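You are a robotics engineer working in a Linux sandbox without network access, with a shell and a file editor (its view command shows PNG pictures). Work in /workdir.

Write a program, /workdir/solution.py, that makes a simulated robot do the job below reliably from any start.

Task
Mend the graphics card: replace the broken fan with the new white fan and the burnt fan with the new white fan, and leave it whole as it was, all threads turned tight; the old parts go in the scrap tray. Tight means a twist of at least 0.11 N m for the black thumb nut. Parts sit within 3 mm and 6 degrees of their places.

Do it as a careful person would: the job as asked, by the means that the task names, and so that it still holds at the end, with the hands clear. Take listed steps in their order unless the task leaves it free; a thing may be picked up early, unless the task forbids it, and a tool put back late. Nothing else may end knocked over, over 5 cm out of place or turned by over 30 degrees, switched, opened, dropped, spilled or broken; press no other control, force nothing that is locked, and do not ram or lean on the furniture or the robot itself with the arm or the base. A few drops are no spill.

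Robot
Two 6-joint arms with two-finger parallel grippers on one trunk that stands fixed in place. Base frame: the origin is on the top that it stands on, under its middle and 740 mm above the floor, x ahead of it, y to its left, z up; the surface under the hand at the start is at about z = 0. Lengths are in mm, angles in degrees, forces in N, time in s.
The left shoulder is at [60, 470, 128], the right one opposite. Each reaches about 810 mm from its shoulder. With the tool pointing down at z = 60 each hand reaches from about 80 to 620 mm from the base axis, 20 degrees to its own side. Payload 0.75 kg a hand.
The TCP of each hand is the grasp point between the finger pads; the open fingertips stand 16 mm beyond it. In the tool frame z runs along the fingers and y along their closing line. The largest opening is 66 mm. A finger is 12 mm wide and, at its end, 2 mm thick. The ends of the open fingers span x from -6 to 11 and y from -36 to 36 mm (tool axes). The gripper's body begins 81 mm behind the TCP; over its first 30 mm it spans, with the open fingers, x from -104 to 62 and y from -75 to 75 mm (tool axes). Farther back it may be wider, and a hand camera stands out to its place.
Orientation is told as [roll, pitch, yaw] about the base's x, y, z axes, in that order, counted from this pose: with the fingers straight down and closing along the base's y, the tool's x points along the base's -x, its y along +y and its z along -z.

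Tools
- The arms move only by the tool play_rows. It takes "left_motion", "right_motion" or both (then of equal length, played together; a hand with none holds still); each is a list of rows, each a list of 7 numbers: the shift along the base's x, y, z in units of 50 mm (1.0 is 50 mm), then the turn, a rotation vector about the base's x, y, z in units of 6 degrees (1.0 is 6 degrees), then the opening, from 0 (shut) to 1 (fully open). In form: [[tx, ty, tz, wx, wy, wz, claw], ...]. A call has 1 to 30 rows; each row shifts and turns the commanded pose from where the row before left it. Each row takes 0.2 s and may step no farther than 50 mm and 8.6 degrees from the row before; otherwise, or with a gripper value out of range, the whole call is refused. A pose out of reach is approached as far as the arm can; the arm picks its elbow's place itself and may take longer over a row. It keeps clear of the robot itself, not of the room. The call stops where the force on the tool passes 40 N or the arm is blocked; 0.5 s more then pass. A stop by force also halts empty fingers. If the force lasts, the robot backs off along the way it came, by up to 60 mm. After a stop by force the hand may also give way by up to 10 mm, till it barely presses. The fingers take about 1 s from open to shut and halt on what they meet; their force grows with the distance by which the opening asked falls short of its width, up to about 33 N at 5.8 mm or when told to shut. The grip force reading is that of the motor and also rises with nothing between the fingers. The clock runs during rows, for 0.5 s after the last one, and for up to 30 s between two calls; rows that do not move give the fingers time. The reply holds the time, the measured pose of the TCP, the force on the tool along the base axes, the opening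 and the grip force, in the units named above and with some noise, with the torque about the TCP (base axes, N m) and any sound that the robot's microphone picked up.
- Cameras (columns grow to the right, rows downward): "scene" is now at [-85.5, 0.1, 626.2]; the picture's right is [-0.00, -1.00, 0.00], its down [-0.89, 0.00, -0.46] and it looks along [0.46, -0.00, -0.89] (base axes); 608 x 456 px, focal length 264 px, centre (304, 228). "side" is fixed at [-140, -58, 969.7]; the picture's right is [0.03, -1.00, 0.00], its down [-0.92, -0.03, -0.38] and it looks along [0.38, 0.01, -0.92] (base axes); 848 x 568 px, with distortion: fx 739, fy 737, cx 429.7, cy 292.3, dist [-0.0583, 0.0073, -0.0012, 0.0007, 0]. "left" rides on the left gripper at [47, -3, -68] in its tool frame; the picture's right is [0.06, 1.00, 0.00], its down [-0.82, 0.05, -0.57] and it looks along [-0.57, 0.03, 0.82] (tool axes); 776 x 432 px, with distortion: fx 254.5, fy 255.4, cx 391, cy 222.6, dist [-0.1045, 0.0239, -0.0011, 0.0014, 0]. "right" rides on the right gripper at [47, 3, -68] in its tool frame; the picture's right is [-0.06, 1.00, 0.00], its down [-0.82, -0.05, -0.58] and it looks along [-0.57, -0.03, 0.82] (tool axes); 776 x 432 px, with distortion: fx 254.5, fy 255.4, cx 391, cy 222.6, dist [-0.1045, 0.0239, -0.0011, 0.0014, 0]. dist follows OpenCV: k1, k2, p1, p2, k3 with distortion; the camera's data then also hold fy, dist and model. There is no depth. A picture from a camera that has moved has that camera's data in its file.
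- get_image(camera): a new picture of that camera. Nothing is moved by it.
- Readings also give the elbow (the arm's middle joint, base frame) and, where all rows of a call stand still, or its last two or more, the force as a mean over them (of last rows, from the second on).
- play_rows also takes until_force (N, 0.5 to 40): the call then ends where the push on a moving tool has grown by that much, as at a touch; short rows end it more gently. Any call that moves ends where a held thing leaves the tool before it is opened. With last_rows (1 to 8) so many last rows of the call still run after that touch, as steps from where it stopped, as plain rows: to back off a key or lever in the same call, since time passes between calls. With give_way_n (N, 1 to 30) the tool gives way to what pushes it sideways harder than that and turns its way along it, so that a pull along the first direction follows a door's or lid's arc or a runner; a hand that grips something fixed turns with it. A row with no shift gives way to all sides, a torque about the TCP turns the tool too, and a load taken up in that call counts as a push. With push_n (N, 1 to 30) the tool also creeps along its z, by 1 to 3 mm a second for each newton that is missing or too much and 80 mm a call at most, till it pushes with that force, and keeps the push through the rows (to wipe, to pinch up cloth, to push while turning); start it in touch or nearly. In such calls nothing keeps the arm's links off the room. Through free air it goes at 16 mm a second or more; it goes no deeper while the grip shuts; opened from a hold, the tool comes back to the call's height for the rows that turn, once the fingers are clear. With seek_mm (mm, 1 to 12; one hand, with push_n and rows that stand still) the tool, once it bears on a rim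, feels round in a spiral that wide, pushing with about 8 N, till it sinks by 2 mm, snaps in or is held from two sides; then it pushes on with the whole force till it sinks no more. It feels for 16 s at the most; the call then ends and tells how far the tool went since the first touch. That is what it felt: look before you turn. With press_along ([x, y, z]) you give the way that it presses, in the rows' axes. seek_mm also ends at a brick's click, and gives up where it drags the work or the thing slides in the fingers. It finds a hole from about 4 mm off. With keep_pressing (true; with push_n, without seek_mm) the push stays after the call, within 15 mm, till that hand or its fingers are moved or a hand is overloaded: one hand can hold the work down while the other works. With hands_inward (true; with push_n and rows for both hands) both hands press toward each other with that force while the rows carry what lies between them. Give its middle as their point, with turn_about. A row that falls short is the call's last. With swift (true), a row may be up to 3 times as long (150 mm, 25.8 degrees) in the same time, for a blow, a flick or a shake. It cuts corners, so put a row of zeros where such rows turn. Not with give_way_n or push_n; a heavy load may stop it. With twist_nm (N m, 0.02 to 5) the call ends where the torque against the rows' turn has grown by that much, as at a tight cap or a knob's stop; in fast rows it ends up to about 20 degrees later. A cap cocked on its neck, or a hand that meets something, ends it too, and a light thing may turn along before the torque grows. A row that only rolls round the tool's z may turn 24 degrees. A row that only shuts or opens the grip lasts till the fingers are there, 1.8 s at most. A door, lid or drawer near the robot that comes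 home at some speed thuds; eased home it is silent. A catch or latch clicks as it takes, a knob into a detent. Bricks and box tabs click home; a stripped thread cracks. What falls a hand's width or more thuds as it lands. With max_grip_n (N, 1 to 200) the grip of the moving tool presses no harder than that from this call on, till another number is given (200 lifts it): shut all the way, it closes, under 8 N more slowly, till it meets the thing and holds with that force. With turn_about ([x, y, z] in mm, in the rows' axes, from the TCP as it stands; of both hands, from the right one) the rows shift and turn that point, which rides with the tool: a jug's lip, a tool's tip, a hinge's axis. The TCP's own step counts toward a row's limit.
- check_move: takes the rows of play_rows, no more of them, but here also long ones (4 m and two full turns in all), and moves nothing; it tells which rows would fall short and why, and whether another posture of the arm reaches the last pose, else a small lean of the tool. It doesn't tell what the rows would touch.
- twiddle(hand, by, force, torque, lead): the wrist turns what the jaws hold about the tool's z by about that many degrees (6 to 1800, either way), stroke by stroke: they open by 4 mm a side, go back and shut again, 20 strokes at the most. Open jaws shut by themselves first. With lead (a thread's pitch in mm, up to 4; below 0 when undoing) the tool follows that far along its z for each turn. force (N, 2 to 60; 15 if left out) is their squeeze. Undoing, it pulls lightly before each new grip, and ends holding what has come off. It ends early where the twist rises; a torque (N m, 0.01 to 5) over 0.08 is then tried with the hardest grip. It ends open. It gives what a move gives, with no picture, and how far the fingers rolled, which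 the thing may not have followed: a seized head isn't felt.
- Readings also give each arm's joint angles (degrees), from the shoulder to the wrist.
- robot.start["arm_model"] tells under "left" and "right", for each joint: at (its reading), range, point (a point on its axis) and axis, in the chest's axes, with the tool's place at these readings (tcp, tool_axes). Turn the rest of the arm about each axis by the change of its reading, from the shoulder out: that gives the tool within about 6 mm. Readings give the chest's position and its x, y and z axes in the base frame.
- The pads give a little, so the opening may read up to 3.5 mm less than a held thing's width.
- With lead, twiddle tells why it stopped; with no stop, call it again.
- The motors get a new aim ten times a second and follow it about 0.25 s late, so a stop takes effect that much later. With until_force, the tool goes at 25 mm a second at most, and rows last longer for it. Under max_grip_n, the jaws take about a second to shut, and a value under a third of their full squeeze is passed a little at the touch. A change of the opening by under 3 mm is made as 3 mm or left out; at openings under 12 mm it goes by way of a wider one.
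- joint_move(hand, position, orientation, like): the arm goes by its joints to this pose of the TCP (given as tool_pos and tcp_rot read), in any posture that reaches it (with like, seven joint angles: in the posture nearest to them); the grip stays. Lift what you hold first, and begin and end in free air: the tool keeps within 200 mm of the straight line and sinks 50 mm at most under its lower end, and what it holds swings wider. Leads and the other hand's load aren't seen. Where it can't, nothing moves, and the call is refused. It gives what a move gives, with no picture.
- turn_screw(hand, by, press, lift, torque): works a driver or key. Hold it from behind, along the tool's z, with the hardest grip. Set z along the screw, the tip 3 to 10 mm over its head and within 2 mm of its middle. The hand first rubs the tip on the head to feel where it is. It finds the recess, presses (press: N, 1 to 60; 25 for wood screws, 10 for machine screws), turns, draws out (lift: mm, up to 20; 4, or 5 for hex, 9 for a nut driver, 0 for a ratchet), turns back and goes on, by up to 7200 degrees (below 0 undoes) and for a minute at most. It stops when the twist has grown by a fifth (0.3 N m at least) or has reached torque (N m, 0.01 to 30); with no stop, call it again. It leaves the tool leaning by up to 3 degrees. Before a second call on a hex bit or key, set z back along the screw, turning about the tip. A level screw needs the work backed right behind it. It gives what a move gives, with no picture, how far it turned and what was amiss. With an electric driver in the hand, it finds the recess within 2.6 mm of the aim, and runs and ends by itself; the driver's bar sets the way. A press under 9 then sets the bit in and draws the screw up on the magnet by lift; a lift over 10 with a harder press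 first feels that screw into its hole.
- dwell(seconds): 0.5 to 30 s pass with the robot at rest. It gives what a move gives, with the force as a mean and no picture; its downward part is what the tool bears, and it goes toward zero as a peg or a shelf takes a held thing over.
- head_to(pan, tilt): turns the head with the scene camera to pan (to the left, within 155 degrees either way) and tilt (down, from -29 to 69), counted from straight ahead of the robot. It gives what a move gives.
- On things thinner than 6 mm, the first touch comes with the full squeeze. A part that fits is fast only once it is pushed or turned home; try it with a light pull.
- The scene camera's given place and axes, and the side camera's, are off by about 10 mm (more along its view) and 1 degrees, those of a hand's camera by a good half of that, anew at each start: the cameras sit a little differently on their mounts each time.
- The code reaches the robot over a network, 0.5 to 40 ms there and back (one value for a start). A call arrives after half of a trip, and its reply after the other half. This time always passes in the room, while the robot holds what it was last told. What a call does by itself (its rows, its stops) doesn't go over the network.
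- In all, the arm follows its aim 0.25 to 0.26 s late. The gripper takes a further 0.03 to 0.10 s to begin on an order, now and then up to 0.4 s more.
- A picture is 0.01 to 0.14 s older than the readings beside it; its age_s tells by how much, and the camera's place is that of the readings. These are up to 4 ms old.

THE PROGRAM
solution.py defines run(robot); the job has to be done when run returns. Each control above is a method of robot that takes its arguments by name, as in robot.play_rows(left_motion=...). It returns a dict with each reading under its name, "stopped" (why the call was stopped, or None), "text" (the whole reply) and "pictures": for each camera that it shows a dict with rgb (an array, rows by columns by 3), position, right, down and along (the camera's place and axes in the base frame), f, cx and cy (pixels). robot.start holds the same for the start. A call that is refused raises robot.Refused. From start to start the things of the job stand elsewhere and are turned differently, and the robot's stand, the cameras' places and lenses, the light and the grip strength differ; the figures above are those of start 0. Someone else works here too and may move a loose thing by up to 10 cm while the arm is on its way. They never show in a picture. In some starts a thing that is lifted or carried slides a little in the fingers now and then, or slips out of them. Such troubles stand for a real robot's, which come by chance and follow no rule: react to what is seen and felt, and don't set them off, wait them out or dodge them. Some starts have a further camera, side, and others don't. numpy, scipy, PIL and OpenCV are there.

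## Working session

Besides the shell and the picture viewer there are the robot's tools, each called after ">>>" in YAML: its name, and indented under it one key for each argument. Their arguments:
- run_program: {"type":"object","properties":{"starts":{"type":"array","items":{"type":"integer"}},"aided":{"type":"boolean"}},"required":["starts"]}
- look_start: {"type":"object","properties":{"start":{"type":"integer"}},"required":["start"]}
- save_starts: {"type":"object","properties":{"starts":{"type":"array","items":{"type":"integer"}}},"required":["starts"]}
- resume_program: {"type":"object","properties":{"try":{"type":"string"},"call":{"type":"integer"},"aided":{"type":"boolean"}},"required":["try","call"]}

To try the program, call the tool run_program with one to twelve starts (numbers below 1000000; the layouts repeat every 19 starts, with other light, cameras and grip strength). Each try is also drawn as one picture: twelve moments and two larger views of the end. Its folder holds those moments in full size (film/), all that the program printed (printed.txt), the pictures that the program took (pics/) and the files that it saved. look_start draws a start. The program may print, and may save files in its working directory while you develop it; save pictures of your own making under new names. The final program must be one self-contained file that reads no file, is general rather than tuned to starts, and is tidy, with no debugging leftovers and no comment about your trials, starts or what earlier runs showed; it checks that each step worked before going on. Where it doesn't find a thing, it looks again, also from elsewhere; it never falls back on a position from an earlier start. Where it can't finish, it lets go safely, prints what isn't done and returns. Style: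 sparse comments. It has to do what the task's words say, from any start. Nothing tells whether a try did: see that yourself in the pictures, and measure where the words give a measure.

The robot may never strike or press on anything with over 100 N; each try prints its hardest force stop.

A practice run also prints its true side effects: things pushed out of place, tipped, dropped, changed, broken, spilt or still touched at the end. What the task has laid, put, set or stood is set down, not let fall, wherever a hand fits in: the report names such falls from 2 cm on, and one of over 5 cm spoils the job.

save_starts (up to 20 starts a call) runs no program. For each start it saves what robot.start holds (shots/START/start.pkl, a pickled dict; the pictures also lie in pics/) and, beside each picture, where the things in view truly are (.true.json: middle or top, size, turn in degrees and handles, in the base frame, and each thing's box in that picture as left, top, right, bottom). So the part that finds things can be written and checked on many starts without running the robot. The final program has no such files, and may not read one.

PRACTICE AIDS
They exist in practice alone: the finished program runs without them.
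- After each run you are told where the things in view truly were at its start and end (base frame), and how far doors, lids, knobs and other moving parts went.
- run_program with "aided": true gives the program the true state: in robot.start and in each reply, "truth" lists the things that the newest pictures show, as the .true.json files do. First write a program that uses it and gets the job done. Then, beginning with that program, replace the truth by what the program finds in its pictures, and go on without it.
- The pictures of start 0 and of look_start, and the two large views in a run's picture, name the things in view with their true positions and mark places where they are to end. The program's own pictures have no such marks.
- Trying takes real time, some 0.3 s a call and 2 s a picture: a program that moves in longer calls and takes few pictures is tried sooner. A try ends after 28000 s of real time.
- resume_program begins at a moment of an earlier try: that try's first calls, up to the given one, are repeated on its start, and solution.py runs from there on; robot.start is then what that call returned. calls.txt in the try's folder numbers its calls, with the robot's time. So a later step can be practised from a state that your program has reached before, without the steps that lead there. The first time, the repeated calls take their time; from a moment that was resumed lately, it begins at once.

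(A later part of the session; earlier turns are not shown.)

View /workdir/runs/112_start248/film.png

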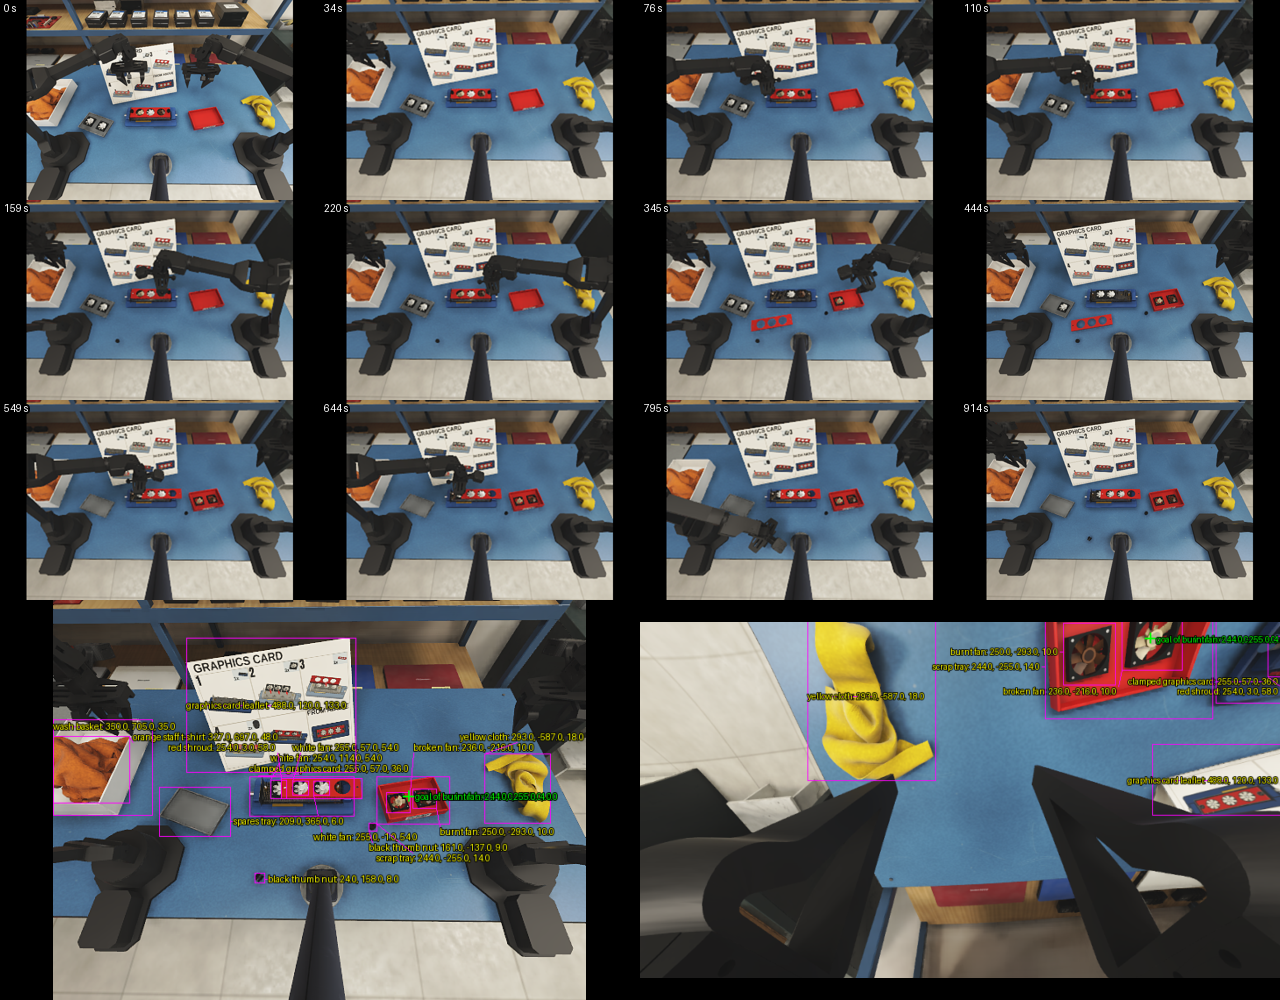

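```bash
cd /workdir && sed -n 1018,1300p solution.py
```

```text
# ---------------------------------------------------------------- the job

class Job:
    def __init__(self, robot):
        self.robot = robot
        self.arms = [Arm(robot, 'left'), Arm(robot, 'right')]
        self.card, self.tray = Card(), Tray('scrap tray')
        self.old, self.new, self.spots, self.taken = {}, {}, {}, []
        self.card_from_head, self.clear, self.free_end, self.failures = None, None, 1, 0

    # Moving about

    def park(self, arm):
        arm.travel(arm.rest)
        arm.busy = False

    def use(self, arm):
        for other in self.arms:
            if other.busy and other is not arm:
                self.park(other)
            other.busy = other is arm
        return arm

    def other(self, arm):
        return self.arms[arm is self.arms[0]]

    def nearest(self, T):
        return min(self.arms, key=lambda arm: np.linalg.norm(T[:3, 3] - arm.shoulder))

    def home_of(self, part):
        return level(self.card.T) @ part.home

    def place_of(self, thing):
        return self.home_of(thing) if thing.seated else thing.T if slant(thing.T) > 5 else level(thing.T)

    def near_end(self, arm):
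        return -np.sign(arm.outward(self.card.T) @ self.card.T[:3, 0])

    # Finding things

    def overview(self, turn=0):
        """A picture of the bench from the head, which looks from elsewhere at each turn."""
        self.use(None)
        if turn % 4 == 3 and 'side' in self.robot.start['pictures']:
            return View(self.robot.get_image(camera='side')['pictures']['side'])
        self.robot.head_to(pan=(0, 20, -20, 0)[turn % 4], tilt=(63, 60, 60, 68)[turn % 4])
        picture = self.robot.get_image(camera='scene')['pictures']['scene']
        return View(picture)

    def others(self, thing):
        return [other for other in (self.tray, *self.card.parts) if other is not thing and (other.seated or other.T is not None)]

    def lookalikes(self, thing):
        """Where things are known to be that could be taken for this one."""
        if thing is self.card:
            return []
        kinds = (Tray, Shroud) if isinstance(thing, (Tray, Shroud)) else type(thing)
        return [self.place_of(other) for other in self.others(thing) if isinstance(other, kinds)]

    def candidates(self, thing, view, camera, centre, span, slack=0.):
        """Places that look like the thing from afar, the likeliest first."""
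        step = max(1.5, min(4, thing.size[1] / 10))
        found = match(view, inv(camera) @ centre, thing.far, span, thing.turns(50), step)
        found = [(score - apart(D, np.eye(4)) / 1500, centre @ D) for score, D in found if score > thing.likeness - slack]
        return [T for _, T in sorted(found, key=lambda item: -item[0])
                if -120 < T[0, 3] < 420 and not (T[0, 3] > 150 and printed(view, inv(camera) @ T))
                and all(apart(T, other) > 1.6 * thing.size[1] for other in self.lookalikes(thing))]

    def guesses(self, arm, thing, known):
        """Places to try for a thing: where it was, what the raised hand and the head make out, then all round."""
        yield known
        centre, turn, slack = level(known), self.failures, .05 * min(3, self.failures + 1)
        self.use(arm).travel(down([*centre[:2, 3], 250], arm.bearing(centre) + 15 * turn * arm.clockwise))
        yield from self.candidates(thing, arm.picture(), arm.at() @ arm.mount, centre, 130, slack)[:1]
        view = self.overview(turn)
        yield from self.candidates(thing, view, view.T, centre, 130 + 70 * (turn + thing.fallen), slack)[:2 + turn // 2]
        for k in range(1, 10 if thing.fallen else 3):
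            T = spiral(k + turn / 8, 55 if thing.fallen else 12) @ centre
            if np.hypot(*T[:2, 3]) > 130 and T[0, 3] < max(centre[0, 3], self.card.T[0, 3]) + 50:
                yield T

    def sight(self, arm, thing, stand, opening=None, close=False):
        """Takes the hand to a stand, given in the thing's frame, till it sees the thing from there."""
        def unclaimed(T):
            if isinstance(thing, Nut):
                over_card = box(*apply(inv(self.card.T), T[:3, 3])[:2], 110, 30) < 0
                return over_card == (T[2, 3] > 35) and all(apart(T, other) > 16 for other in self.lookalikes(thing))
            return all(apart(T, other) > 25 or T[2, 3] > other[2, 3] + 9 for other in self.lookalikes(thing))

        known = thing.T
        try:
            for thing.T in [known] if close else self.guesses(arm, thing, known):
                for _ in range(3):
                    aside = np.eye(4) if close else arm.relief(level(thing.T) @ stand)
                    self.use(arm).travel(aside @ level(thing.T) @ stand, opening)
                    if not arm.look(thing, 12 if close else 40, unclaimed):
                        break
                    if apart(arm.at(), aside @ level(thing.T) @ stand) < 15:
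                        known = thing.T
                        return
                arm.subject = None
            raise Trouble(f'the {thing.name} is not to be seen')
        finally:
            thing.T = known

    def sight_card(self, arm, x, z=135.):
        """Looks at the card along its length, with the place x in the clear part of the picture."""
        yaw, arm.offsets = arm.handy_yaw(self.card.T, 180), arm.card_offsets
        self.sight(arm, self.card, flat(x, 0, 0, yaw) @ down([12, 0, z]), None if arm.held else 1)
        arm.card_offsets = arm.offsets

    def sight_home(self, arm, part):
        for share, z in ((.2, 150), (.72, 115)):
            self.sight_card(arm, share * part.home[0, 3], z)

    def sight_tray(self, arm):
        self.sight(arm, self.tray, down([0, 0, 150], arm.handy_yaw(self.tray.T, 180)), 1)

    # Getting ready

    def wake(self, arm):
        if arm.q[2] < 25:
            arm.unwind()
        else:
            arm.sync()
        self.park(arm)
        for yaw in (30, -30, 60):
            if arm.calibrate():
                return
            arm.roll(yaw)
        raise Trouble('the fingers are not to be seen')

    def survey(self):
        for turn in range(4):
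            view = self.overview(turn)
            for thing in (self.card, self.tray):
                thing.T = next(iter(self.candidates(thing, view, view.T, flat(200, 0, 0, -90), 560)), None)
                if thing.T is None:
                    break
            else:
                self.card_from_head = self.card.T
                return
        raise Trouble('the card and the scrap tray are not to be seen')

    def study_card(self):
        """Views from several places tell each arm's joint offsets; the hubs' colours tell the bad fans."""
        hubs = dict.fromkeys(self.card.fans, 0)
        for arm in sorted(self.arms, key=lambda arm: arm is self.nearest(self.home_of(self.card.nuts[0]))):
            for x, z in ((20, 200), (-30, 135), (90, 135), (50, 130)):
                self.sight_card(arm, x * self.near_end(arm), z)
            for fan in hubs:
                hubs[fan] += hub_colour(arm.view, arm.seen(self.home_of(fan)))
        burnt = min(hubs, key=lambda fan: hubs[fan].sum())
        broken = min(set(hubs) - {burnt}, key=lambda fan: blueness(hubs[fan]))
        self.old, self.free_end = {'broken': broken, 'burnt': burnt}, np.sign((broken.home - burnt.home)[0, 3])
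        for kind, fan in self.old.items():
            fan.name, fan.scrap = f'{kind} fan', True
            self.new[kind] = Fan('new fan', fan.home, seated=False)
        self.card.fans += self.new.values()

    def room_for(self, part):
        """How far each point of the bench is from other things and from the places kept for them."""
        points, clear = np.stack([*BENCH, 0 * BENCH[0]], -1), self.clear.copy()
        for thing, T in self.taken + [(other, self.place_of(other)) for other in self.others(part)]:
            clear &= box(*np.moveaxis(apply(inv(level(T)), points)[..., :2], -1, 0), *thing.size[:2]) > 0
        return 4 * ndimage.distance_transform_edt(np.pad(clear, 1))[1:-1, 1:-1]

    def spot_for(self, part, arm):
        """A clear place on the bench within the arm's easy reach, kept for the part."""
        if (part, arm) in self.spots:
            return self.spots[part, arm]
        (x, y), source, room = BENCH, self.place_of(part), self.room_for(part)
        reach = x - arm.shoulder[0] + 1j * (y - arm.shoulder[1])
        awkward = np.max([0 * x, 220 - abs(reach), abs(reach) - 470, 150 - np.hypot(x, y), x - self.card.T[0, 3]], 0)
        by_trunk = np.maximum(0, 210 - np.hypot(x, y)) * isinstance(part, Nut)
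        cost = awkward + by_trunk / 3 + np.hypot(x - source[0, 3], y - source[1, 3]) / 25
        options = []
        for yaw in range(-90, 90, 10):
            along = rot([0, 0, yaw])[:2, 0] * (part.size[0] - part.size[1]) / 4
            margin = np.min([ndimage.shift(room, s * along, order=1) for s in np.linspace(-1, 1, 7)], 0) - part.size[1]
            merit = np.minimum(margin, 45) - 200 * (margin < 14) - cost - abs(wrap(yaw - np.angle(reach, True), 180)) / 30
            i = np.unravel_index(merit.argmax(), merit.shape)
            options.append((merit[i], margin[i], flat(x[i], y[i], 0, yaw)))
        _, margin, spot = max(options, key=lambda option: option[0])
        if margin < 14:
            raise Trouble(f'there is no room for the {part.name}')
        self.taken.append((part, spot))
        return self.spots.setdefault((part, arm), spot)

    def arm_for(self, part):
        """The arm nearer to a part's home; in a close case, the one that had the part before."""
        part.arm = min(self.arms, key=lambda arm: arm.stretch(self.home_of(part) @ down([0, 0, 0])) - 30 * (arm is part.arm))
        return part.arm

    def make_room(self):
        view = self.overview(self.failures)
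        rgb, seen = view.read(inv(view.T) @ flat(*(self.card_from_head - self.card.T)[:2, 3]), *BENCH, 0)
        blue = blueness(cv2.GaussianBlur(rgb, (0, 0), .7))
        self.clear, self.spots, self.taken = seen & (blue > .4 * np.percentile(blue, 70)), {}, [(self.card, self.card.T)]
        for part in (self.card.shroud, *self.card.nuts):
            self.spot_for(part, self.arm_for(part))

    # Picking up and setting down

    def turned_for(self, arm, part, grip, target):
        """The like turn of the target at which the fingers close across it, with the wrist least twisted."""
        yaw = round(heading(grip) / part.like_turn) * part.like_turn
        return target @ flat(0, 0, 0, arm.handy_yaw(target, 180 if part.period else 1) - yaw)

    def blocked(self, part, tool):
        """How many points of the open hand would run into something else."""
        half = min(33, (part.width + part.room) / 2)
        hand = np.array([[x, side * y, z] for side in (-1, 1) for xs, y, z in (
            ((-5, 3, 11), half + 3, TIP), ((-5, 11), half - 4, TIP), ((-12, 15), half + 14, -15), ((-20, 18), half + 24, -36),
            ((-104, -20, 62), 75, -81), ((-104, 62), 25, -81)) for x in xs])
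        points, body = apply(tool, hand), hand[:, 2] < -80

        def inside(T, half_x, half_y, top):
            x, y, z = apply(inv(T), points).T
            return (box(x, y, half_x, half_y) < 0) & (z < top)

        hit = (points[:, 2] < -1) | body & inside(self.card.T, 112, 32, STUD_TOP + 5)
        for size in ((145, 60, 10), (135, 27, 26), (110, 32, SEAT_Z)):
            hit |= inside(self.card.T, *size)
        for other in self.others(part):
            hollow = inside(self.tray.T, 76, 46, 28) & (other is self.tray)
            hit |= inside(self.place_of(other), *other.size) & ~hollow
        return hit.sum()

    def hindrance(self, part, tool):
        failed = sum(apart(tool, T) < 10 and abs(wrap(heading(tool) - heading(T), 180)) < 20 for T in part.failed_grips)
        return 100 * self.blocked(part, tool) + 120 * failed

    def plan(self, part, source, target, arms, same_way=False):
        """The cost, the arm and the grip that best suit both the part's place and its target."""
        options = []
        places = itertools.product(part.shifts, (0, 3)) if part.fallen else [(0, 0)]
        for arm, yaw, (shift, rise) in itertools.product(arms, range(0, 360, part.like_turn), places):
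            goal = self.turned_for(arm, part, part.grip(yaw), target)
            for pitch in range(-39, 40, 3):
                grip = part.grip(yaw, pitch, shift, rise)
                twisted = abs(wrap(heading(source @ grip) - arm.bearing(source)))
                cost = (abs(pitch) + slant(source @ grip)) / 2 + twisted / 10 + 20 * max(0, twisted - 168)
                cost += 5 * sum(max(0, arm.stretch(up(T @ grip, 12)) - REACH) for T in (source, goal))
                cost += abs(shift) / 3 + 5 * rise + 50 * (same_way and not np.allclose(goal, target))
                options.append((cost, arm, grip, goal))
        best = np.inf, None, None
        for cost, arm, grip, goal in sorted(options, key=lambda option: option[0]):
            if cost < best[0] and (cost := cost + self.hindrance(part, source @ grip)) < best[0]:
                cost += arm.strain(source @ grip) + arm.strain(goal @ grip)
                best = min(best, (cost, arm, grip), key=lambda option: option[0])
        return best

    def come_over(self, arm, part):
        if part.seated:
            return self.sight_card(arm, np.clip(part.home[0, 3], -72, 72) if self.card.covered else 0)
        yaw = arm.handy_yaw(part.T, part.period or 1)
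        self.sight(arm, part, flat(0, 0, 0, yaw) @ down([10, 0, 115 + 20 * part.fallen]), 1)
        if part in self.card.nuts and apart(part.T, self.home_of(part)) < 5:
            part.seated, part.fallen = True, False
            raise Trouble('the thumb nut is on its stud')
        if part in self.new.values() and not part.fallen:
            turns = [part.T @ flat(0, 0, 0, angle) for angle in (0, 90, 180, -90)]
            part.T, arm.subject = min(turns, key=lambda T: abs(blade_phase(arm.view, arm.seen(T)))), None

    def enclose(self, arm, part, place, grip):
        """Brings the open fingers round a part, along its own vertical."""
        hover, goal = part.size[2] - part.grip_z + 6, place @ grip
        if slant(place):
            arm.settle(place @ up(grip, hover), side=1, height=2)
            arm.move(goal, step=4)
        else:
            arm.settle(arm.above(goal, hover), side=1, height=2)
            if arm.sink(hover) < .6:
                raise Trouble(f'the fingers meet something beside the {part.name}')
        arm.settle(goal)

    def take(self, arm, part, grip):
        stand, opening = up(grip, part.size[2] - part.grip_z + 18), min(1, (part.width + part.room) / 66)
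        if part.seated:
            self.sight(arm, self.card, part.home @ stand, opening, close=True)
```

```bash
cd /workdir && sed -n 1300,1788p solution.py
```

```text
            self.sight(arm, self.card, part.home @ stand, opening, close=True)
            part.T = self.home_of(part)
        else:
            part.failed_grips.append(self.place_of(part) @ grip)
            self.sight(arm, part, inv(level(part.T)) @ self.place_of(part) @ stand, opening, close=True)
        self.enclose(arm, part, self.place_of(part), grip)
        arm.grasp(part, grip)
        if not arm.lift(20):
            arm.release(part.room)
            part.lose(part.T)
            raise Trouble(f'the {part.name} is stuck')

    def holder(self, part):
        return next((self.use(arm) for arm in self.arms if arm.held is part), None)

    def draw_clear(self, arm, shroud):
        """Shut fingers in one of its holes draw the shroud to where it can be gripped."""
        place, options = self.place_of(shroud), []
        for x, y in ((0, 30), (0, -30), (60, 0), (-60, 0), (50, 25), (50, -25), (-50, 25), (-50, -25)):
            goal = level(shroud.T) @ flat(x, y, -shroud.T[2, 3])
            outline = apply(inv(self.card.T) @ goal, [[x, y, 0] for x in range(-108, 109, 27) for y in (-27, 27)])
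            overlap = np.maximum(0, -box(*outline.T[:2], *self.card.size[:2])).sum()
            options.append((self.plan(shroud, goal, goal, [arm])[0] + 3 * overlap + np.hypot(x, y) / 10, goal))
        goal = min(options, key=lambda option: option[0])[1]
        way = (goal - place)[:3, 3] * [1, 1, 0]
        pull = flat(*way * (1 + 17 / np.linalg.norm(way)))
        hooks = [flat(*apply(place, [x, 0, 2]), heading(place) + yaw) @ shroud.grip(0) for x in SEATS for yaw in (0, 180)]
        hook = min(hooks, key=lambda T: 3 * (arm.cramp(T) + arm.cramp(pull @ T)) + max(0, arm.stretch(T) - REACH)
                   + apart(T, place) / 4 + abs(wrap(heading(T) - arm.bearing(T))) / 10)
        arm.travel(up(hook, 25), opening=0)
        arm.settle(hook, side=3, height=1.5, tilt=3, yaw=5)
        arm.move(up(pull @ hook, -hook[2, 3] + TIP + 4), step=8)
        shroud.lose(goal)
        arm.subject = None
        arm.lift(30)

    def turn_over(self, giver):
        """The hands meet level above the bench, where the other one takes the part by its top."""
        part, taker = giver.held, self.other(giver)
        side, had = np.sign(giver.shoulder[1]), inv(giver.hold)
        yaw = round(heading(had) / part.like_turn) * part.like_turn
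        giver.travel(giver.beside_middle())
        giver.inspect()
        giver.swing(down(MEETING, -90 * side, -90) @ inv(part.grip(yaw)) @ inv(giver.hold))
        part.T, part.overturned = giver.carried() @ twist([0, 0, part.size[2], 180, 0, 0]), False
        crossed = part is not self.card.shroud
        facing_it = down(MEETING, 90 * side, -90) @ flat(0, 0, 0, 90 * side * crossed)
        along = had[0, 3] - np.copysign(35, had[0, 3])
        grip = min((flat(along * (not crossed), 0) @ part.grip(yaw) for yaw in range(0, 360, part.like_turn)),
                   key=lambda grip: np.linalg.norm(diff(part.T @ grip, facing_it)[3:]))
        taker.busy, taker.subject = True, None
        try:
            taker.travel(taker.beside_middle(), opening=min(1, (part.width + part.room) / 66))
            for back in (60, 30):
                taker.swing(part.T @ up(grip, back))
                if not taker.look(part, 0 if back > 30 else 12):
                    raise Trouble(f'the other hand does not see the {part.name}')
                if part.overturned:
                    return giver
            self.enclose(taker, part, part.T, grip)
            taker.grasp(part, grip)
        finally:
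            if not taker.held:
                part.overturned = not part.overturned
                self.use(giver)
        giver.held = None
        giver.grip(1)
        return self.use(taker)

    def tipping_place(self, arm, nut):
        """A clear place over which the hand can lean both ways."""
        def tools(T):
            return [T @ nut.grip(0, pitch) @ flat(0, 0, -back) for pitch in nut.leans for back in (0, 45)]

        (x, y), room, options = BENCH[:, ::6, ::6], self.room_for(nut)[::6, ::6], []
        usable = (room > 20) & (np.hypot(x, y) > 155) & (abs(np.hypot(x - arm.shoulder[0], y - arm.shoulder[1]) - 380) < 180)
        for (x, y, room), yaw in itertools.product(np.c_[x[usable], y[usable], room[usable]], (-115, -90, -65, 65, 90, 115)):
            T = flat(x, y, 0, arm.bearing(flat(x, y)) + yaw)
            beyond = [max(arm.stretch(tool) - REACH, apply(tool, [0, 0, -HAND])[0] - self.card.T[0, 3]) for tool in tools(T)]
            cost = apart(T, nut.T) / 10 - min(room, 60) + 5 * max(0, *beyond, self.arm_for(nut).stretch(T @ nut.grip(0)) - REACH)
            options.append((cost + sum(100 * self.blocked(nut, tool) + 3 * arm.cramp(tool) for tool in tools(T)), T))
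        if not options:
            raise Trouble('there is no room for the thumb nut')
        options = sorted(options, key=lambda option: option[0])[:60]
        return min(options, key=lambda option: option[0] + sum(map(arm.strain, tools(option[1])[::2])))[1]

    def examine(self, arm, nut, place):
        """From above it shows whether the nut lies or stands, and from the side on which end."""
        for pitch, faces in ((20, nut.faces), (-30, (0, 1))):
            nut.lose(nut.T)
            arm.travel(up(place @ nut.grip(0, pitch) @ flat(0, 0, -55), 10), opening=1)
            arm.subject = None
            if not arm.look(nut, 0, may_lie=faces):
                raise Trouble('the thumb nut is not to be seen')
            if nut.lying:
                break

    def stand_up(self, arm, nut):
        """Tips a fallen nut onto its neck, a quarter turn at a time."""
        place = self.tipping_place(arm, nut)
        T = place @ flat(0, 0, 0, arm.handy_yaw(place @ inv(arm.hold), 180 if nut.lying else 1))
        arm.travel(up(T @ inv(arm.hold), 40))
        for _ in range(5):
            self.lower(arm, T)
            self.examine(arm, nut, place)
            nut.fallen, turn = bool(nut.overturned), wrap(heading(nut.T) - heading(place)) * nut.lying
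            if not nut.fallen:
                return
            if abs(wrap(turn, 180)) > 25:
                break
            nut.T, back = flat(*nut.T[:3, 3], heading(place) + turn), int(abs(turn) > 90)
            self.take(arm, nut, nut.grip(180 * back, nut.leans[back]))
            T = level(nut.T) @ twist([0, 0, 10.5, 0, nut.leans[1] - nut.leans[0], 0]) @ flat(0, 0, -9)
            arm.swing(up(T @ inv(arm.hold), 20))
        raise Trouble('the thumb nut does not stand up')

    def recover(self, part):
        """Lays a fallen part on a clear place, the right way up."""
        arm, nut = self.holder(part), isinstance(part, Nut)
        if not arm:
            def best_of(arms):
                return self.plan(part, self.place_of(part), self.home_of(part) if nut else self.place_of(part), arms)

            arm = self.nearest(part.T)
            self.come_over(arm, part)
            if best_of([arm])[0] > best_of(self.arms)[0] + 15:
                arm = self.other(arm)
                self.come_over(arm, part)
            if best_of([arm])[0] > 100 and part is self.card.shroud:
                self.draw_clear(arm, part)
                self.come_over(arm, part)
            self.take(arm, part, self.plan(part, self.place_of(part), self.spot_for(part, arm), [arm])[2])
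        if nut and part.fallen:
            return self.stand_up(arm, part)
        self.set_aside(self.turn_over(arm) if part.overturned else arm)

    def fetch(self, part, target, arms, same_way=False, sight_target=None):
        """Picks a part up unless it is held already; returns the arm that holds it.

        A load blocks the hand's camera, so the target is sighted first and the offsets found there are kept.
        """
        if part.fallen and not part.scrap:
            self.recover(part)
        if self.holder(part):
            return self.holder(part)
        _, arm, _ = self.plan(part, self.place_of(part), target, arms)
        if sight_target:
            sight_target(arm)
        offsets = arm.offsets
        self.come_over(arm, part)
        self.take(arm, part, self.plan(part, self.place_of(part), target, [arm], same_way)[2])
        if sight_target:
            arm.offsets = offsets
        return arm

    def fetch_home(self, part, arms):
        """Returns the arm that holds the part, and the pose to which it has to bring it."""
        arm = self.fetch(part, self.home_of(part), arms, True, lambda arm: self.sight_home(arm, part))
        return arm, self.turned_for(arm, part, inv(arm.hold), self.home_of(part))

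    def put(self, arm, target):
        T = self.turned_for(arm, arm.held, inv(arm.hold), target)
        self.use(arm).travel(up(T @ inv(arm.hold), 40))
        arm.inspect()
        self.lower(arm, T)

    def lower(self, arm, T):
        part = arm.held
        arm.move(arm.above(arm.within_reach(T @ inv(arm.hold)), 10), step=12)
        arm.touch_down(25)
        if arm.carried()[2, 3] > T[2, 3] + 7 + 9 * part.scrap:
            self.spots.pop((part, arm), None)
            raise Trouble(f'something lies under the {part.name}')
        arm.release(part.room - 4)
        part.T = flat(*part.T[:2, 3], T[2, 3], heading(part.T))
        part.fallen = part.overturned and not part.scrap
        arm.lift(20)

    def set_aside(self, arm):
        self.put(arm, self.spot_for(arm.held, arm))

    def lay_for_new_grip(self, arm, turn):
        """Sets the part down so that the wrist shares the turn between this grip and the next."""
        spot = self.spot_for(arm.held, arm)
        self.put(arm, flat(*spot[:3, 3], arm.bearing(spot) - .45 * turn))

    def height_over(self, arm, T):
        miss = diff(inv(T) @ arm.carried())
        return miss[2]

    def wiggle_home(self, arm, seat, rim, corner):
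        """Lowers a part; where it rests on the rim of its seat it is wiggled, in a widening spiral."""
        k, borne, height = 0, False, rim + 5
        for _ in range(30):
            k += borne
            aside = flat(*corner * (.8 if height < rim + .7 + 1.3 * borne else -1))
            borne = arm.steer(spiral(k, .5) @ seat @ aside @ inv(arm.hold), 2. * borne)
            height = self.height_over(arm, seat)
            if borne and height < 2.2 or height < -3.5 or k > 9:
                break
        arm.inspect()
        return borne and abs(self.height_over(arm, seat)) < min(3.5, .7 * rim)

    def ease_in(self, arm, seat, rim, tilt=0):
        """With a tilt, one corner goes in first and guides the rest. Further tries aim a little aside."""
        corner = np.sign(arm.outward(seat) @ seat[:3, :2]) * bool(tilt)
        entry = twist([*-corner, rim - 1, -tilt * corner[1], tilt * corner[0], 0])
        arm.travel(up(seat @ entry @ inv(arm.hold), 17))
        arm.inspect()
        for aim in (seat, seat @ flat(*1.2 * corner), spiral(self.failures + 2, .9) @ seat):
            arm.settle(arm.above(aim @ entry @ inv(arm.hold), 5.5), tilt=.6, yaw=.25)
            if self.wiggle_home(arm, aim, rim, corner):
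                return
            arm.relax()
            arm.lift(rim + 10)
        raise Trouble(f'the {arm.held.name} does not go into its place')

    # The nuts

    def on_nut(self, arm, nut):
        return down(apply(self.home_of(nut), [0, 0, 12.5 + TIP]), heading(arm.at()))

    def reach_nut(self, arm, nut, angle):
        self.sight_home(arm, nut)
        arm.move(up(self.on_nut(arm, nut), 20), opening=.45)
        arm.roll_to(angle)
        arm.settle(arm.above(self.on_nut(arm, nut), 12), side=1, height=2)
        arm.sink(12)

    def follow_nut(self, arm, nut):
        """The shut fingers are centred on the nut, which tells where its stud is."""
        across = level(arm.at())[:3, 1]
        miss = (apply(arm.at(), [0, 0, TIP - 3]) - self.home_of(nut)[:3, 3]) @ across
        self.card.T, arm.subject = flat(*.7 * miss * across) @ self.card.T, None

    def pinch_nut(self, arm, nut, angle):
        if not arm.opening:
            self.follow_nut(arm, nut)
            arm.relax()
            arm.grip(.45)
        arm.roll_to(angle)
        arm.settle(self.on_nut(arm, nut))
        arm.grip(0)
        if arm.width < 10:
            nut.lose(self.home_of(nut))
        if abs(arm.width + 1.5 - nut.width) > 2.5:
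            raise Trouble('the fingers did not close on the thumb nut')
        self.follow_nut(arm, nut)

    def comes_off(self, arm):
        """Light pulls, for as long as the nut gives; the camera tells that the card stays behind."""
        low, gap = arm.at()[2, 3], arm.height_above(self.card)
        for _ in range(8):
            share = arm.sink(-min(5.5, .8 * arm.give()))
            if share < .12 or arm.at()[2, 3] > low + 4.5:
                break
        if arm.at()[2, 3] > low + 4.5 and arm.height_above(self.card) > gap + 2.2:
            return True
        if arm.at()[2, 3] > low + 1:
            arm.touch_down(12)
        arm.relax()
        return False

    def unscrew(self, arm, nut):
        self.reach_nut(arm, nut, 150)
        for _ in range(14):
            self.pinch_nut(arm, nut, 150)
            hold = inv(arm.at()) @ up(self.home_of(nut), THREAD_Z - NUT_Z - .4)
            if nut.turned > 1200:
                arm.sink(-1)
            arm.roll(-300)
            nut.turned += 300
            if nut.turned > 1900 and self.comes_off(arm):
                arm.held, arm.hold, nut.seated = nut, pose(DOWN, hold[:3, 3] * [1, 0, 1]), False
                nut.T = arm.carried()
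                return arm.lift(15)
        raise Trouble('the thumb nut does not come off')

    def take_off_nut(self, nut):
        arm = self.arm_for(nut)
        if nut.seated:
            self.unscrew(arm, nut)
        if arm.held or nut.fallen:
            self.recover(nut)

    def start_nut(self, arm, nut):
        """Sets the nut on its stud, feeling for it in a spiral, and gives it its first turn."""
        nut.turned = 0
        self.sight_home(arm, nut)
        start = flat(*apply(self.home_of(nut), [0, 0, THREAD_Z - NUT_Z]), heading(arm.carried()))
        arm.move(up(start @ inv(arm.hold), 14))
        arm.inspect()
        aim, askew, heights = flat(*arm.at()[:2, 0]) @ start, slant(arm.hold) > 5, []
        for k in range(0 if askew else 12):
            arm.settle(arm.above(spiral(k, .7 + .1 * (self.failures % 3)) @ aim @ inv(arm.hold), 6.5), side=.5, yaw=2)
            arm.touch_down(14)
            heights.append(self.height_over(arm, start))
            if heights[-1] < max(3.3, max(heights) - 3):
                miss = (arm.carried() - start)[:2, 3]
                arm.roll_to(160)
                if not self.comes_off(arm):
                    self.card.T = flat(*.6 * miss) @ self.card.T
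                    arm.held, nut.seated, nut.turned = None, True, 150
                    return
            arm.lift(8)
        self.set_aside(arm)
        raise Trouble('the thumb nut ' + ('sat askew in the fingers' if askew else 'does not take the thread'))

    def tighten(self, arm, nut):
        """Whole strokes at first, then short steps with the twist read after each; the wrist's friction is taken off."""
        twists, firm = [], 0
        for _ in range(12):
            self.pinch_nut(arm, nut, -150)
            stroke, extra = 0, .1 * firm
            while stroke < 285:
                by = 300 if nut.turned < 1400 else 4 if extra > .08 else 10 if nut.turned > 2000 else 20
                arm.roll(by)
                stroke, nut.turned = stroke + by, nut.turned + by
                twists.append(arm.torque)
                extra = arm.torque - min(np.median(twists), .14)
                firm = firm + 1 if extra > .12 else 0
                if firm > 4 or firm > 1 and extra > .2:
                    return
        raise Trouble('the thumb nut does not get tight')

    def put_on_nut(self, nut):
        arm = self.arm_for(nut)
        if nut.seated:
            self.reach_nut(arm, nut, -150)
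        else:
            nut.fallen |= self.failures == 4
            self.start_nut(self.fetch(nut, self.home_of(nut), [arm]), nut)
        self.tighten(arm, nut)
        arm.relax()
        arm.grip(.45)
        arm.lift(20)

    # The shroud

    def take_off_shroud(self):
        shroud = self.card.shroud
        arm = self.arm_for(shroud)
        if shroud.seated:
            self.fetch(shroud, self.spot_for(shroud, arm), [arm])
        if arm.held or shroud.fallen:
            self.recover(shroud)

    def put_on_shroud(self):
        shroud = self.card.shroud
        arm, seat = self.fetch_home(shroud, self.arms)
        self.ease_in(arm, seat, rim=13)
        arm.release(8)
        shroud.seated = True
        arm.lift(20)

    # The fans

    def in_tray(self, fan):
        x, y, z = apply(inv(self.tray.T), fan.T[:3, 3])
        return box(x, y, 60, 30) < 0 and z < 20

    def wedged(self, fan):
        """Whether a fallen fan lies in the tray with no room for the fingers."""
        arm = self.nearest(fan.T)
        self.come_over(arm, fan)
        cost = self.plan(fan, self.place_of(fan), self.place_of(fan), [arm])[0]
        return self.in_tray(fan) and (cost > (15 if fan.fell_from < 50 else 100) or self.failures > 4)

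    def bring_low(self, arm, target):
        """As soon as it is clear of the card, the held fan goes on just above the tray's rim."""
        goal = up(self.turned_for(arm, arm.held, inv(arm.hold), target), 40)
        back, entry = (arm.carried() - goal)[:2, 3], goal
        for T in (flat(*s * back) @ goal for s in np.linspace(0, 1, 40)):
            if box(*apply(inv(self.card.T), T[:3, 3])[:2], 110, 32) < 55 or apart(T, goal) > 160:
                break
            entry = T
        arm.travel(entry @ inv(arm.hold))
        arm.inspect()
        arm.move(arm.within_reach(goal @ inv(arm.hold)))

    def scrap_fan(self, kind):
        fan, slot = self.old[kind], flat(38 * self.free_end, 0, 4)
        if self.holder(fan) or not fan.fallen or not self.wedged(fan):
            arm = self.fetch(fan, level(self.tray.T) @ slot, self.arms, sight_target=self.sight_tray)
            self.bring_low(arm, level(self.tray.T) @ slot)
            self.put(arm, level(self.tray.T) @ slot)
        self.sight_tray(next(arm for arm in self.arms if arm.busy))
        if not self.in_tray(fan):
            fan.lose(fan.T)
            raise Trouble(f'the {fan.name} is not in the scrap tray')
        self.free_end = -np.sign(apply(inv(self.tray.T), fan.T[:3, 3])[0])

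    def find_spare(self, fan):
        """Of the spares, the one that lies farthest from the card."""
        left = sum(not spare.handled for spare in self.new.values())
        for turn in range(4):
            view = self.overview(self.failures + turn)
            found = self.candidates(fan, view, view.T, flat(220, 0, 4, -90), 600)
            found = [T for T in found if box(*apply(inv(self.card.T), T[:3, 3])[:2], *self.card.size[:2]) > 15]
            if found:
                return max(found[:left], key=lambda T: apart(T, self.card.T))
        raise Trouble('no new fan is to be seen')

    def check_fan(self, arm, fan):
        x = fan.home[0, 3]
        self.sight_card(arm, x if x * self.near_end(arm) > 0 else x / 3, 125)
        fan.T = seat = self.home_of(fan)
        seen = arm.look(fan, 12)
        miss = diff(inv(seat) @ fan.T)
        if not seen or np.hypot(*miss[:2]) > 2 or miss[2] > 2.5 or np.linalg.norm(miss[3:]) > 3:
            raise Trouble('the new fan does not lie in its seat')
        fan.home = fan.home @ twist(np.clip(miss, -.5, .5) * [1, 1, 0, 0, 0, 1])

    def fit_fan(self, kind):
        fan = self.new[kind]
        if not fan.handled:
            fan.T = self.find_spare(fan)
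        arm, seat = self.fetch_home(fan, self.arms)
        turned = wrap(heading(seat) - heading(self.card.T))
        if abs(turned) > 45 and self.failures < 3:
            self.lay_for_new_grip(arm, turned)
            arm, seat = self.fetch_home(fan, [arm])
        self.ease_in(arm, seat, rim=4, tilt=2)
        arm.release(12)
        fan.fallen = True
        arm.lift(20)
        self.check_fan(arm, fan)
        fan.seated, fan.fallen = True, False

    # The whole job

    def back_off(self, arm, regrip):
        if not arm.held and arm.opening < .1:
            arm.grip(min(1, (arm.width + 14) / 66))
        rise = max(TRAVEL_Z - arm.at()[2, 3], 5)
        arm.move(arm.within_reach(flat(20 * (arm.cramp(arm.at()) > 0), 0, rise) @ arm.at()), step=10)
        if arm.q[4] < 0 and slant(arm.at()) < 55:
            arm.move(arm.within_reach(up(arm.at(), 220 - arm.at()[2, 3])))
            arm.unwind()
        if not arm.in_step:
            arm.sync()
        if arm.held and regrip:
            self.set_aside(arm)

    def attempt(self, step, *args):
        """Tries a step till it works; after every other failure a held part is set down for a new grip."""
        troubles = Trouble, self.robot.Refused, np.linalg.LinAlgError
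        for self.failures in range(8):
            try:
                step(*args)
                return True
            except troubles as trouble:
                print(f'{step.__name__}: {trouble}')
            for arm in self.arms:
                with contextlib.suppress(*troubles):
                    if arm.busy:
                        self.back_off(arm, regrip=self.failures % 2 == 1)
        return False

    def leave(self):
        for arm in self.arms:
            if arm.held:
                self.set_aside(arm)
        self.use(None)

    def steps(self):
        nuts = list(zip(('first', 'second'), self.card.nuts))
        yield from ((f'get the {arm.hand} arm ready', self.wake, arm) for arm in self.arms)
        yield 'find the card and the scrap tray', self.survey
        yield 'find the bad fans', self.study_card
        yield 'find room for the parts', self.make_room
        yield from ((f'take off the {which} thumb nut', self.take_off_nut, nut) for which, nut in nuts)
        yield 'take off the shroud', self.take_off_shroud
        for kind in ('broken', 'burnt'):
            yield f'put the {kind} fan in the scrap tray', self.scrap_fan, kind
            yield f'fit a new fan for the {kind} one', self.fit_fan, kind
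        yield 'put the shroud back', self.put_on_shroud
        yield from ((f'screw the {which} thumb nut tight', self.put_on_nut, nut) for which, nut in nuts)

    def mend(self):
        steps = list(self.steps())
        while steps and self.attempt(*steps[0][1:]):
            steps.pop(0)
        self.attempt(self.leave)
        print('Not done: ' + '; '.join(step[0] for step in steps) if steps else 'The graphics card is mended.')


def run(robot):
    Job(robot).mend()
```

```bash
cd /workdir && cat src/y_dev.py; cat build.py; cat sheet.py; cat pics.py; cat ed.py; awk '$2>455 && $2<560' runs/112_start248/calls.txt | grep -n image; ls runs/112_start248/pics | wc -l; ls runs/112_start248/pics | tail -150 | tr '\n' ' '
```

```text
import pickle, traceback, time
np.set_printoptions(precision=2, suppress=True, linewidth=200)
LOG, STATES, COUNT, LAST = [], [], [0], {}
VERBOSE = False
import builtins
OUT = open('dev.txt', 'w')
def dev(*a): builtins.print(*a, file=OUT, flush=True)
def print(*a): builtins.print(*a); dev('PRINT', *a)
def truth_of(r):
    t = r.get('truth'); t = t['things'] if isinstance(t, dict) else t
    return t or []
def dev_reply(arm, r):
    extra = [l for l in r['text'].split('\n') if not l.startswith(('left', 'right', 'chest', 'head', 'time_s', 'stops so far'))]
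    if extra: dev('   TEXT', r['time_s'], ' | '.join(extra)[:300])
    f = np.linalg.norm(r[arm.hand + '_ft_force'])
    if f > 22: dev('   FORCE', r['time_s'], r[arm.hand + '_ft_force'])
    LAST['truth'] = truth_of(r)
def dev_picture(arm, picture):
    e = dict(call=COUNT[0], pic=dict(picture), truth=LAST.get('truth'))
    if arm: e.update(h=arm.hand, q=arm.q.copy(), w=arm.width, M=arm.mount, at=arm.at(), held=arm.held and arm.held.name, hold=arm.hold, off=arm.offsets.copy())
    LOG.append(e)
FITS = []
def dev_look(arm, thing, found, fits):
    info = sorted(FITS, key=lambda f: -f[0] * f[1])[:2]; FITS.clear()
    head = ('   look #%d %s %s' % (len(LOG) - 1, arm.hand, thing.name + (' OVER%s' % thing.overturned if thing.overturned else '')), [(round(float(s), 2), diff(inv(thing.T) @ T)[[0, 1, 2, 5]].round(0).tolist()) for s, T in found[:2]], info)
    if not fits: return dev('   NOT SEEN', *head)
    _, T, off, _ = max(fits, key=lambda r: r[0])
    LOG[-1].update(thing=thing.name, T=T, at=arm.chain.fk(arm.q + off))
    dev(*head, 'off', off.round(1), 'T', np.r_[T[:3, 3], heading(T), slant(T)].round(1))
class Counting:
    def __init__(s, robot): s._r = robot; s.start = robot.start; s.Refused = robot.Refused
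    def __getattr__(s, k):
        f = getattr(s._r, k)
        def g(**kw):
            r = f(**kw); COUNT[0] += 1; return r
        return g
class P_(pickle.Pickler):
    def persistent_id(s, o):
        if isinstance(o, Counting): return 'robot'
        if isinstance(o, View): return 'view'
        if isinstance(o, type) and o.__name__ in ('Job', 'Arm', 'Chain', 'Card', 'Shroud', 'Fan', 'Nut', 'Tray'): return o.__name__
def dev_state(job, name, args):
    import io
    for a in job.arms: a.r = {k: v for k, v in a.r.items() if k != 'pictures'}
    b = io.BytesIO(); P_(b).dump((job, name, args)); STATES.append((COUNT[0], name, b.getvalue())); dev('   call', COUNT[0])
def dev_load(robot, run_name, call):
    import io, glob
    class U(pickle.Unpickler):
        def persistent_load(s, k): return robot if k == 'robot' else None if k == 'view' else globals()[k]
    d = glob.glob('/workdir/runs/%s*' % run_name)[0]
    blob = [b for c, n, b in pickle.load(open(d + '/states.pkl', 'rb')) if c == call][-1]
    COUNT[0] = call
    job, name, args = U(io.BytesIO(blob)).load(); job.dev_start = int(d.split('start')[-1])
    return dev_upgrade(job), name, args
_run = run
def run(robot):
    robot = Counting(robot)
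    try:
        if 'main' in globals(): main(robot)
        else: _run(robot)
    except Exception: print(traceback.format_exc())
    finally:
        for e in LOG: e['pic']['rgb'] = cv2.imencode('.png', np.asarray(e['pic']['rgb']))[1]
        pickle.dump(LOG, open('log.pkl', 'wb')); pickle.dump(STATES, open('states.pkl', 'wb'))
SKIP = []
def dev_skip(job, steps):
    if not SKIP: return steps
    name, args = SKIP
    return steps[[(s[1].__name__, s[2:]) for s in steps].index((name, tuple(args))):]
def dev_resume(robot, run_name, call):
    job, name, args = dev_load(robot, run_name, call)
    SKIP[:] = name, args
    return job
def dev_here(robot):
    import glob, io
    class U(pickle.Unpickler):
        def persistent_load(s, k): return robot if k == 'robot' else None if k == 'view' else globals()[k]
    for f in sorted(glob.glob('/workdir/runs/*/states.pkl'), reverse=True):
        for c, n, b in reversed(pickle.load(open(f, 'rb'))):
            try: job, name, args = U(io.BytesIO(b)).load()
            except Exception: break
            if all(abs(np.array(a.joints) - robot.start[a.hand + '_joint angles']).max() < 2 for a in job.arms) and abs(max(a.r['time_s'] for a in job.arms) - robot.start['time_s']) < 4:
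                COUNT[0] = c; dev('STATE', f, c, n); SKIP[:] = name, args; job.dev_start = int(f.split('start')[-1].split('/')[0])
                return dev_upgrade(job)
def dev_drop(arm, goal, frac, how=None):
    real = arm.robot
    class R:
        def __getattr__(s, k): return getattr(real, k)
        def play_rows(s, **kw):
            (key, rows), = kw.items()
            moving = [i for i, r in enumerate(rows) if np.hypot(*r[:2]) > .2] or [0]
            k = moving[min(len(moving) - 1, int(frac * len(moving)))]
            rows = [r[:6] + [r[6] if i < k else 1.] for i, r in enumerate(rows)][:k + 2] + [[0] * 6 + [1.]] * 2
            arm.robot = real
            r = dict(real.play_rows(**{key: rows})); r['stopped'] = 'let go'; r[arm.hand + '_grip_width'] = 0
            return r
    arm.robot = R()
    try: (how or arm.travel)(goal)
    except Trouble as t: dev('   dropped:', t)
    arm.opening = 1.; arm.sync(); arm.grip(1)
def dev_truth(job, name, near):
    r = job.robot.get_image(camera='scene'); c = [t for t in truth_of(r) if t['name'] == name and 'centre' in t]
    if name == 'white fan': c = [t for t in c if not (t['tilt'] < 2 and abs(t['centre'][2] - 54) < 1.5)]
    return min(c, key=lambda t: np.hypot(*(np.array(t['centre'][:2]) - near[:2, 3]))) if c else None
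def dev_upgrade(job):
    for a in job.arms:
        if not hasattr(a, 'card_offsets'): a.card_offsets = a.offsets
        if not hasattr(a, 'rest'): a.rest, a.usual = down([300, np.sign(a.shoulder[1]) * 440, 240]), [36., -9, 0, 80, 0, 110, 36] if a.hand == 'right' else [63., 34, 0, 41, 0, 106, 62]
    for f in job.old.values(): f.scrap = True
    if not hasattr(job, 'free_end'): job.free_end = np.sign((job.old['broken'].home - job.old['burnt'].home)[0, 3])
    if hasattr(job, 'clear'): return job
    for t in [job.card, job.tray, *job.card.parts]: t.overturned, t.failed_grips = False, []
    for a in job.arms: a.busy = a is job.busy
    job.failures = 0; spots = job.spots
    view = View(pickle.load(open('/workdir/shots/%d/start.pkl' % job.dev_start, 'rb'))['pictures']['scene'])
    rgb, seen = view.read(inv(view.T) @ flat(*(job.card_from_head - job.card.T)[:2, 3]), *BENCH, 0)
    blue = blueness(cv2.GaussianBlur(rgb, (0, 0), .7))
    job.clear, job.taken = seen & (blue > .4 * np.percentile(blue, 70)), [(job.card, job.card.T), *spots.items()]
    job.spots = {(p, job.arm_for(p)): T for p, T in spots.items()}
    return job
import sys, glob
mode = sys.argv[1] if len(sys.argv) > 1 else 'dev'
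s = ''.join(open(f).read() for f in sorted(glob.glob('/workdir/src/[a-x]_*.py')))
if mode == 'final': s = ''.join(l for l in s.splitlines(True) if not l.rstrip().endswith('#dev'))
else:
    s += open('/workdir/src/y_dev.py').read()
    if mode != 'dev': s += open(mode).read()
open('/workdir/solution.py', 'w').write(s); compile(s, 's', 'exec')
import sys,glob,cv2,numpy as np
d=sorted(glob.glob('runs/*'))[-1] if sys.argv[1]=='last' else glob.glob('runs/'+sys.argv[1]+'*')[0]
fs=[f for f in sorted(glob.glob(d+'/pics/*.png')) if not f.split('/')[-1].startswith('000')]
sel=eval('np.arange(len(fs))['+sys.argv[2]+']') if len(sys.argv)>2 else range(len(fs))
crop=[int(x) for x in sys.argv[3].split(',')] if len(sys.argv)>3 else [0,776,0,432,2]
ims=[]
for i in sel:
    im=cv2.imread(fs[i]); im=cv2.resize(im,(776,432)) if im.shape[1]!=776 else im
    im=im[crop[2]:crop[3],crop[0]:crop[1]]; s=1552/crop[4]/im.shape[1]; im=cv2.resize(im,None,fx=s,fy=s,interpolation=cv2.INTER_CUBIC if s>1 else cv2.INTER_AREA)
    cv2.putText(im,f'{i} '+fs[i].split('/')[-1][:-4],(5,20),0,.6,(0,255,0),2); ims.append(im)
while len(ims)%crop[4]: ims.append(ims[0]*0)
cv2.imwrite('v/a.png',np.vstack([np.hstack(ims[i:i+crop[4]]) for i in range(0,len(ims),crop[4])])); print(d,len(fs))
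import sys, cv2, numpy as np, glob
exec(open('/workdir/dev2.py').read())
d = glob.glob('/workdir/runs/%s' % sys.argv[1])[0]
ims = []
for n in eval(sys.argv[2]):
    f = glob.glob(d + '/pics/%03d_*.png' % n)[0]
    ims.append(label(cv2.resize(cv2.imread(f), (776, 432)), n))
tile(ims, int(sys.argv[3]) if len(sys.argv) > 3 else 3)
def sub(f, a, b):
    f = '/workdir/src/' + f
    s = open(f).read(); assert s.count(a) == 1, (f, a, s.count(a)); open(f, 'w').write(s.replace(a, b))
def between(f, a, b, new):
    f = '/workdir/src/' + f
    s = open(f).read(); assert s.count(a) == 1, (a, s.count(a)); i = s.index(a); j = s.index(b, i + 1); open(f, 'w').write(s[:i] + new + s[j:])
2:347 457.3 s get_image
11:356 470.1 s get_image
26:371 483.2 s get_image
31:376 488.6 s get_image
32:377 489.0 s get_image
34:379 491.1 s get_image
36:381 492.6 s get_image
38:383 495.0 s get_image
40:385 496.5 s get_image
42:387 497.6 s get_image
44:389 498.6 s get_image
52:397 509.4 s get_image
67:412 522.3 s get_image
72:417 528.9 s get_image
74:419 530.5 s get_image
80:425 539.9 s get_image
82:427 541.2 s get_image
84:429 544.0 s get_image
86:431 545.8 s get_image
88:433 547.1 s get_image
232
300_left.json 300_left.png 302_left.json 302_left.png 304_left.json 304_left.png 306_left.json 306_left.png 320_left.json 320_left.png 341_left.json 341_left.png 346_left.json 346_left.png 347_left.json 347_left.png 351_right.json 351_right.png 353_right.json 353_right.png 355_right.json 355_right.png 363_right.json 363_right.png 366_right.json 366_right.png 376_right.json 376_right.png 379_scene.json 379_scene.png 381_left.json 381_left.png 383_left.json 383_left.png 385_left.json 385_left.png 387_left.json 387_left.png 389_left.json 389_left.png 399_left.json 399_left.png 414_left.json 414_left.png 419_left.json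 419_left.png 420_left.json 420_left.png 422_left.json 422_left.png 424_left.json 424_left.png 427_left.json 427_left.png 429_left.json 429_left.png 431_left.json 431_left.png 433_left.json 433_left.png 441_left.json 441_left.png 457_left.json 457_left.png 462_left.json 462_left.png 464_left.json 464_left.png 470_left.json 470_left.png 472_left.json 472_left.png 474_left.json 474_left.png 476_left.json 476_left.png 478_left.json 478_left.png 489_left.json 489_left.png 491_left.json 491_left.png 493_left.json 493_left.png 510_left.json 510_left.png 513_left.json 513_left.png 515_left.json 515_left.png 517_left.json 517_left.png 524_left.json 524_left.png 526_left.json 526_left.png 528_left.json 528_left.png 549_left.json 549_left.png 551_left.json 551_left.png 553_left.json 553_left.png 555_left.json 555_left.png 572_left.json 572_left.png 574_left.json 574_left.png 577_left.json 577_left.png 579_left.json 579_left.png 597_left.json 597_left.png 599_left.json 599_left.png 602_left.json 602_left.png 604_left.json 604_left.png 621_left.json 621_left.png 623_left.json 623_left.png 626_left.json 626_left.png 628_left.json 628_left.png 645_left.json 645_left.png 647_left.json 647_left.png 650_left.json 650_left.png 652_left.json 652_left.png 669_left.json 669_left.png 671_left.json 671_left.png 674_left.json 674_left.png 676_left.json 676_left.png 693_left.json 693_left.png 695_left.json 695_left.png 
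```

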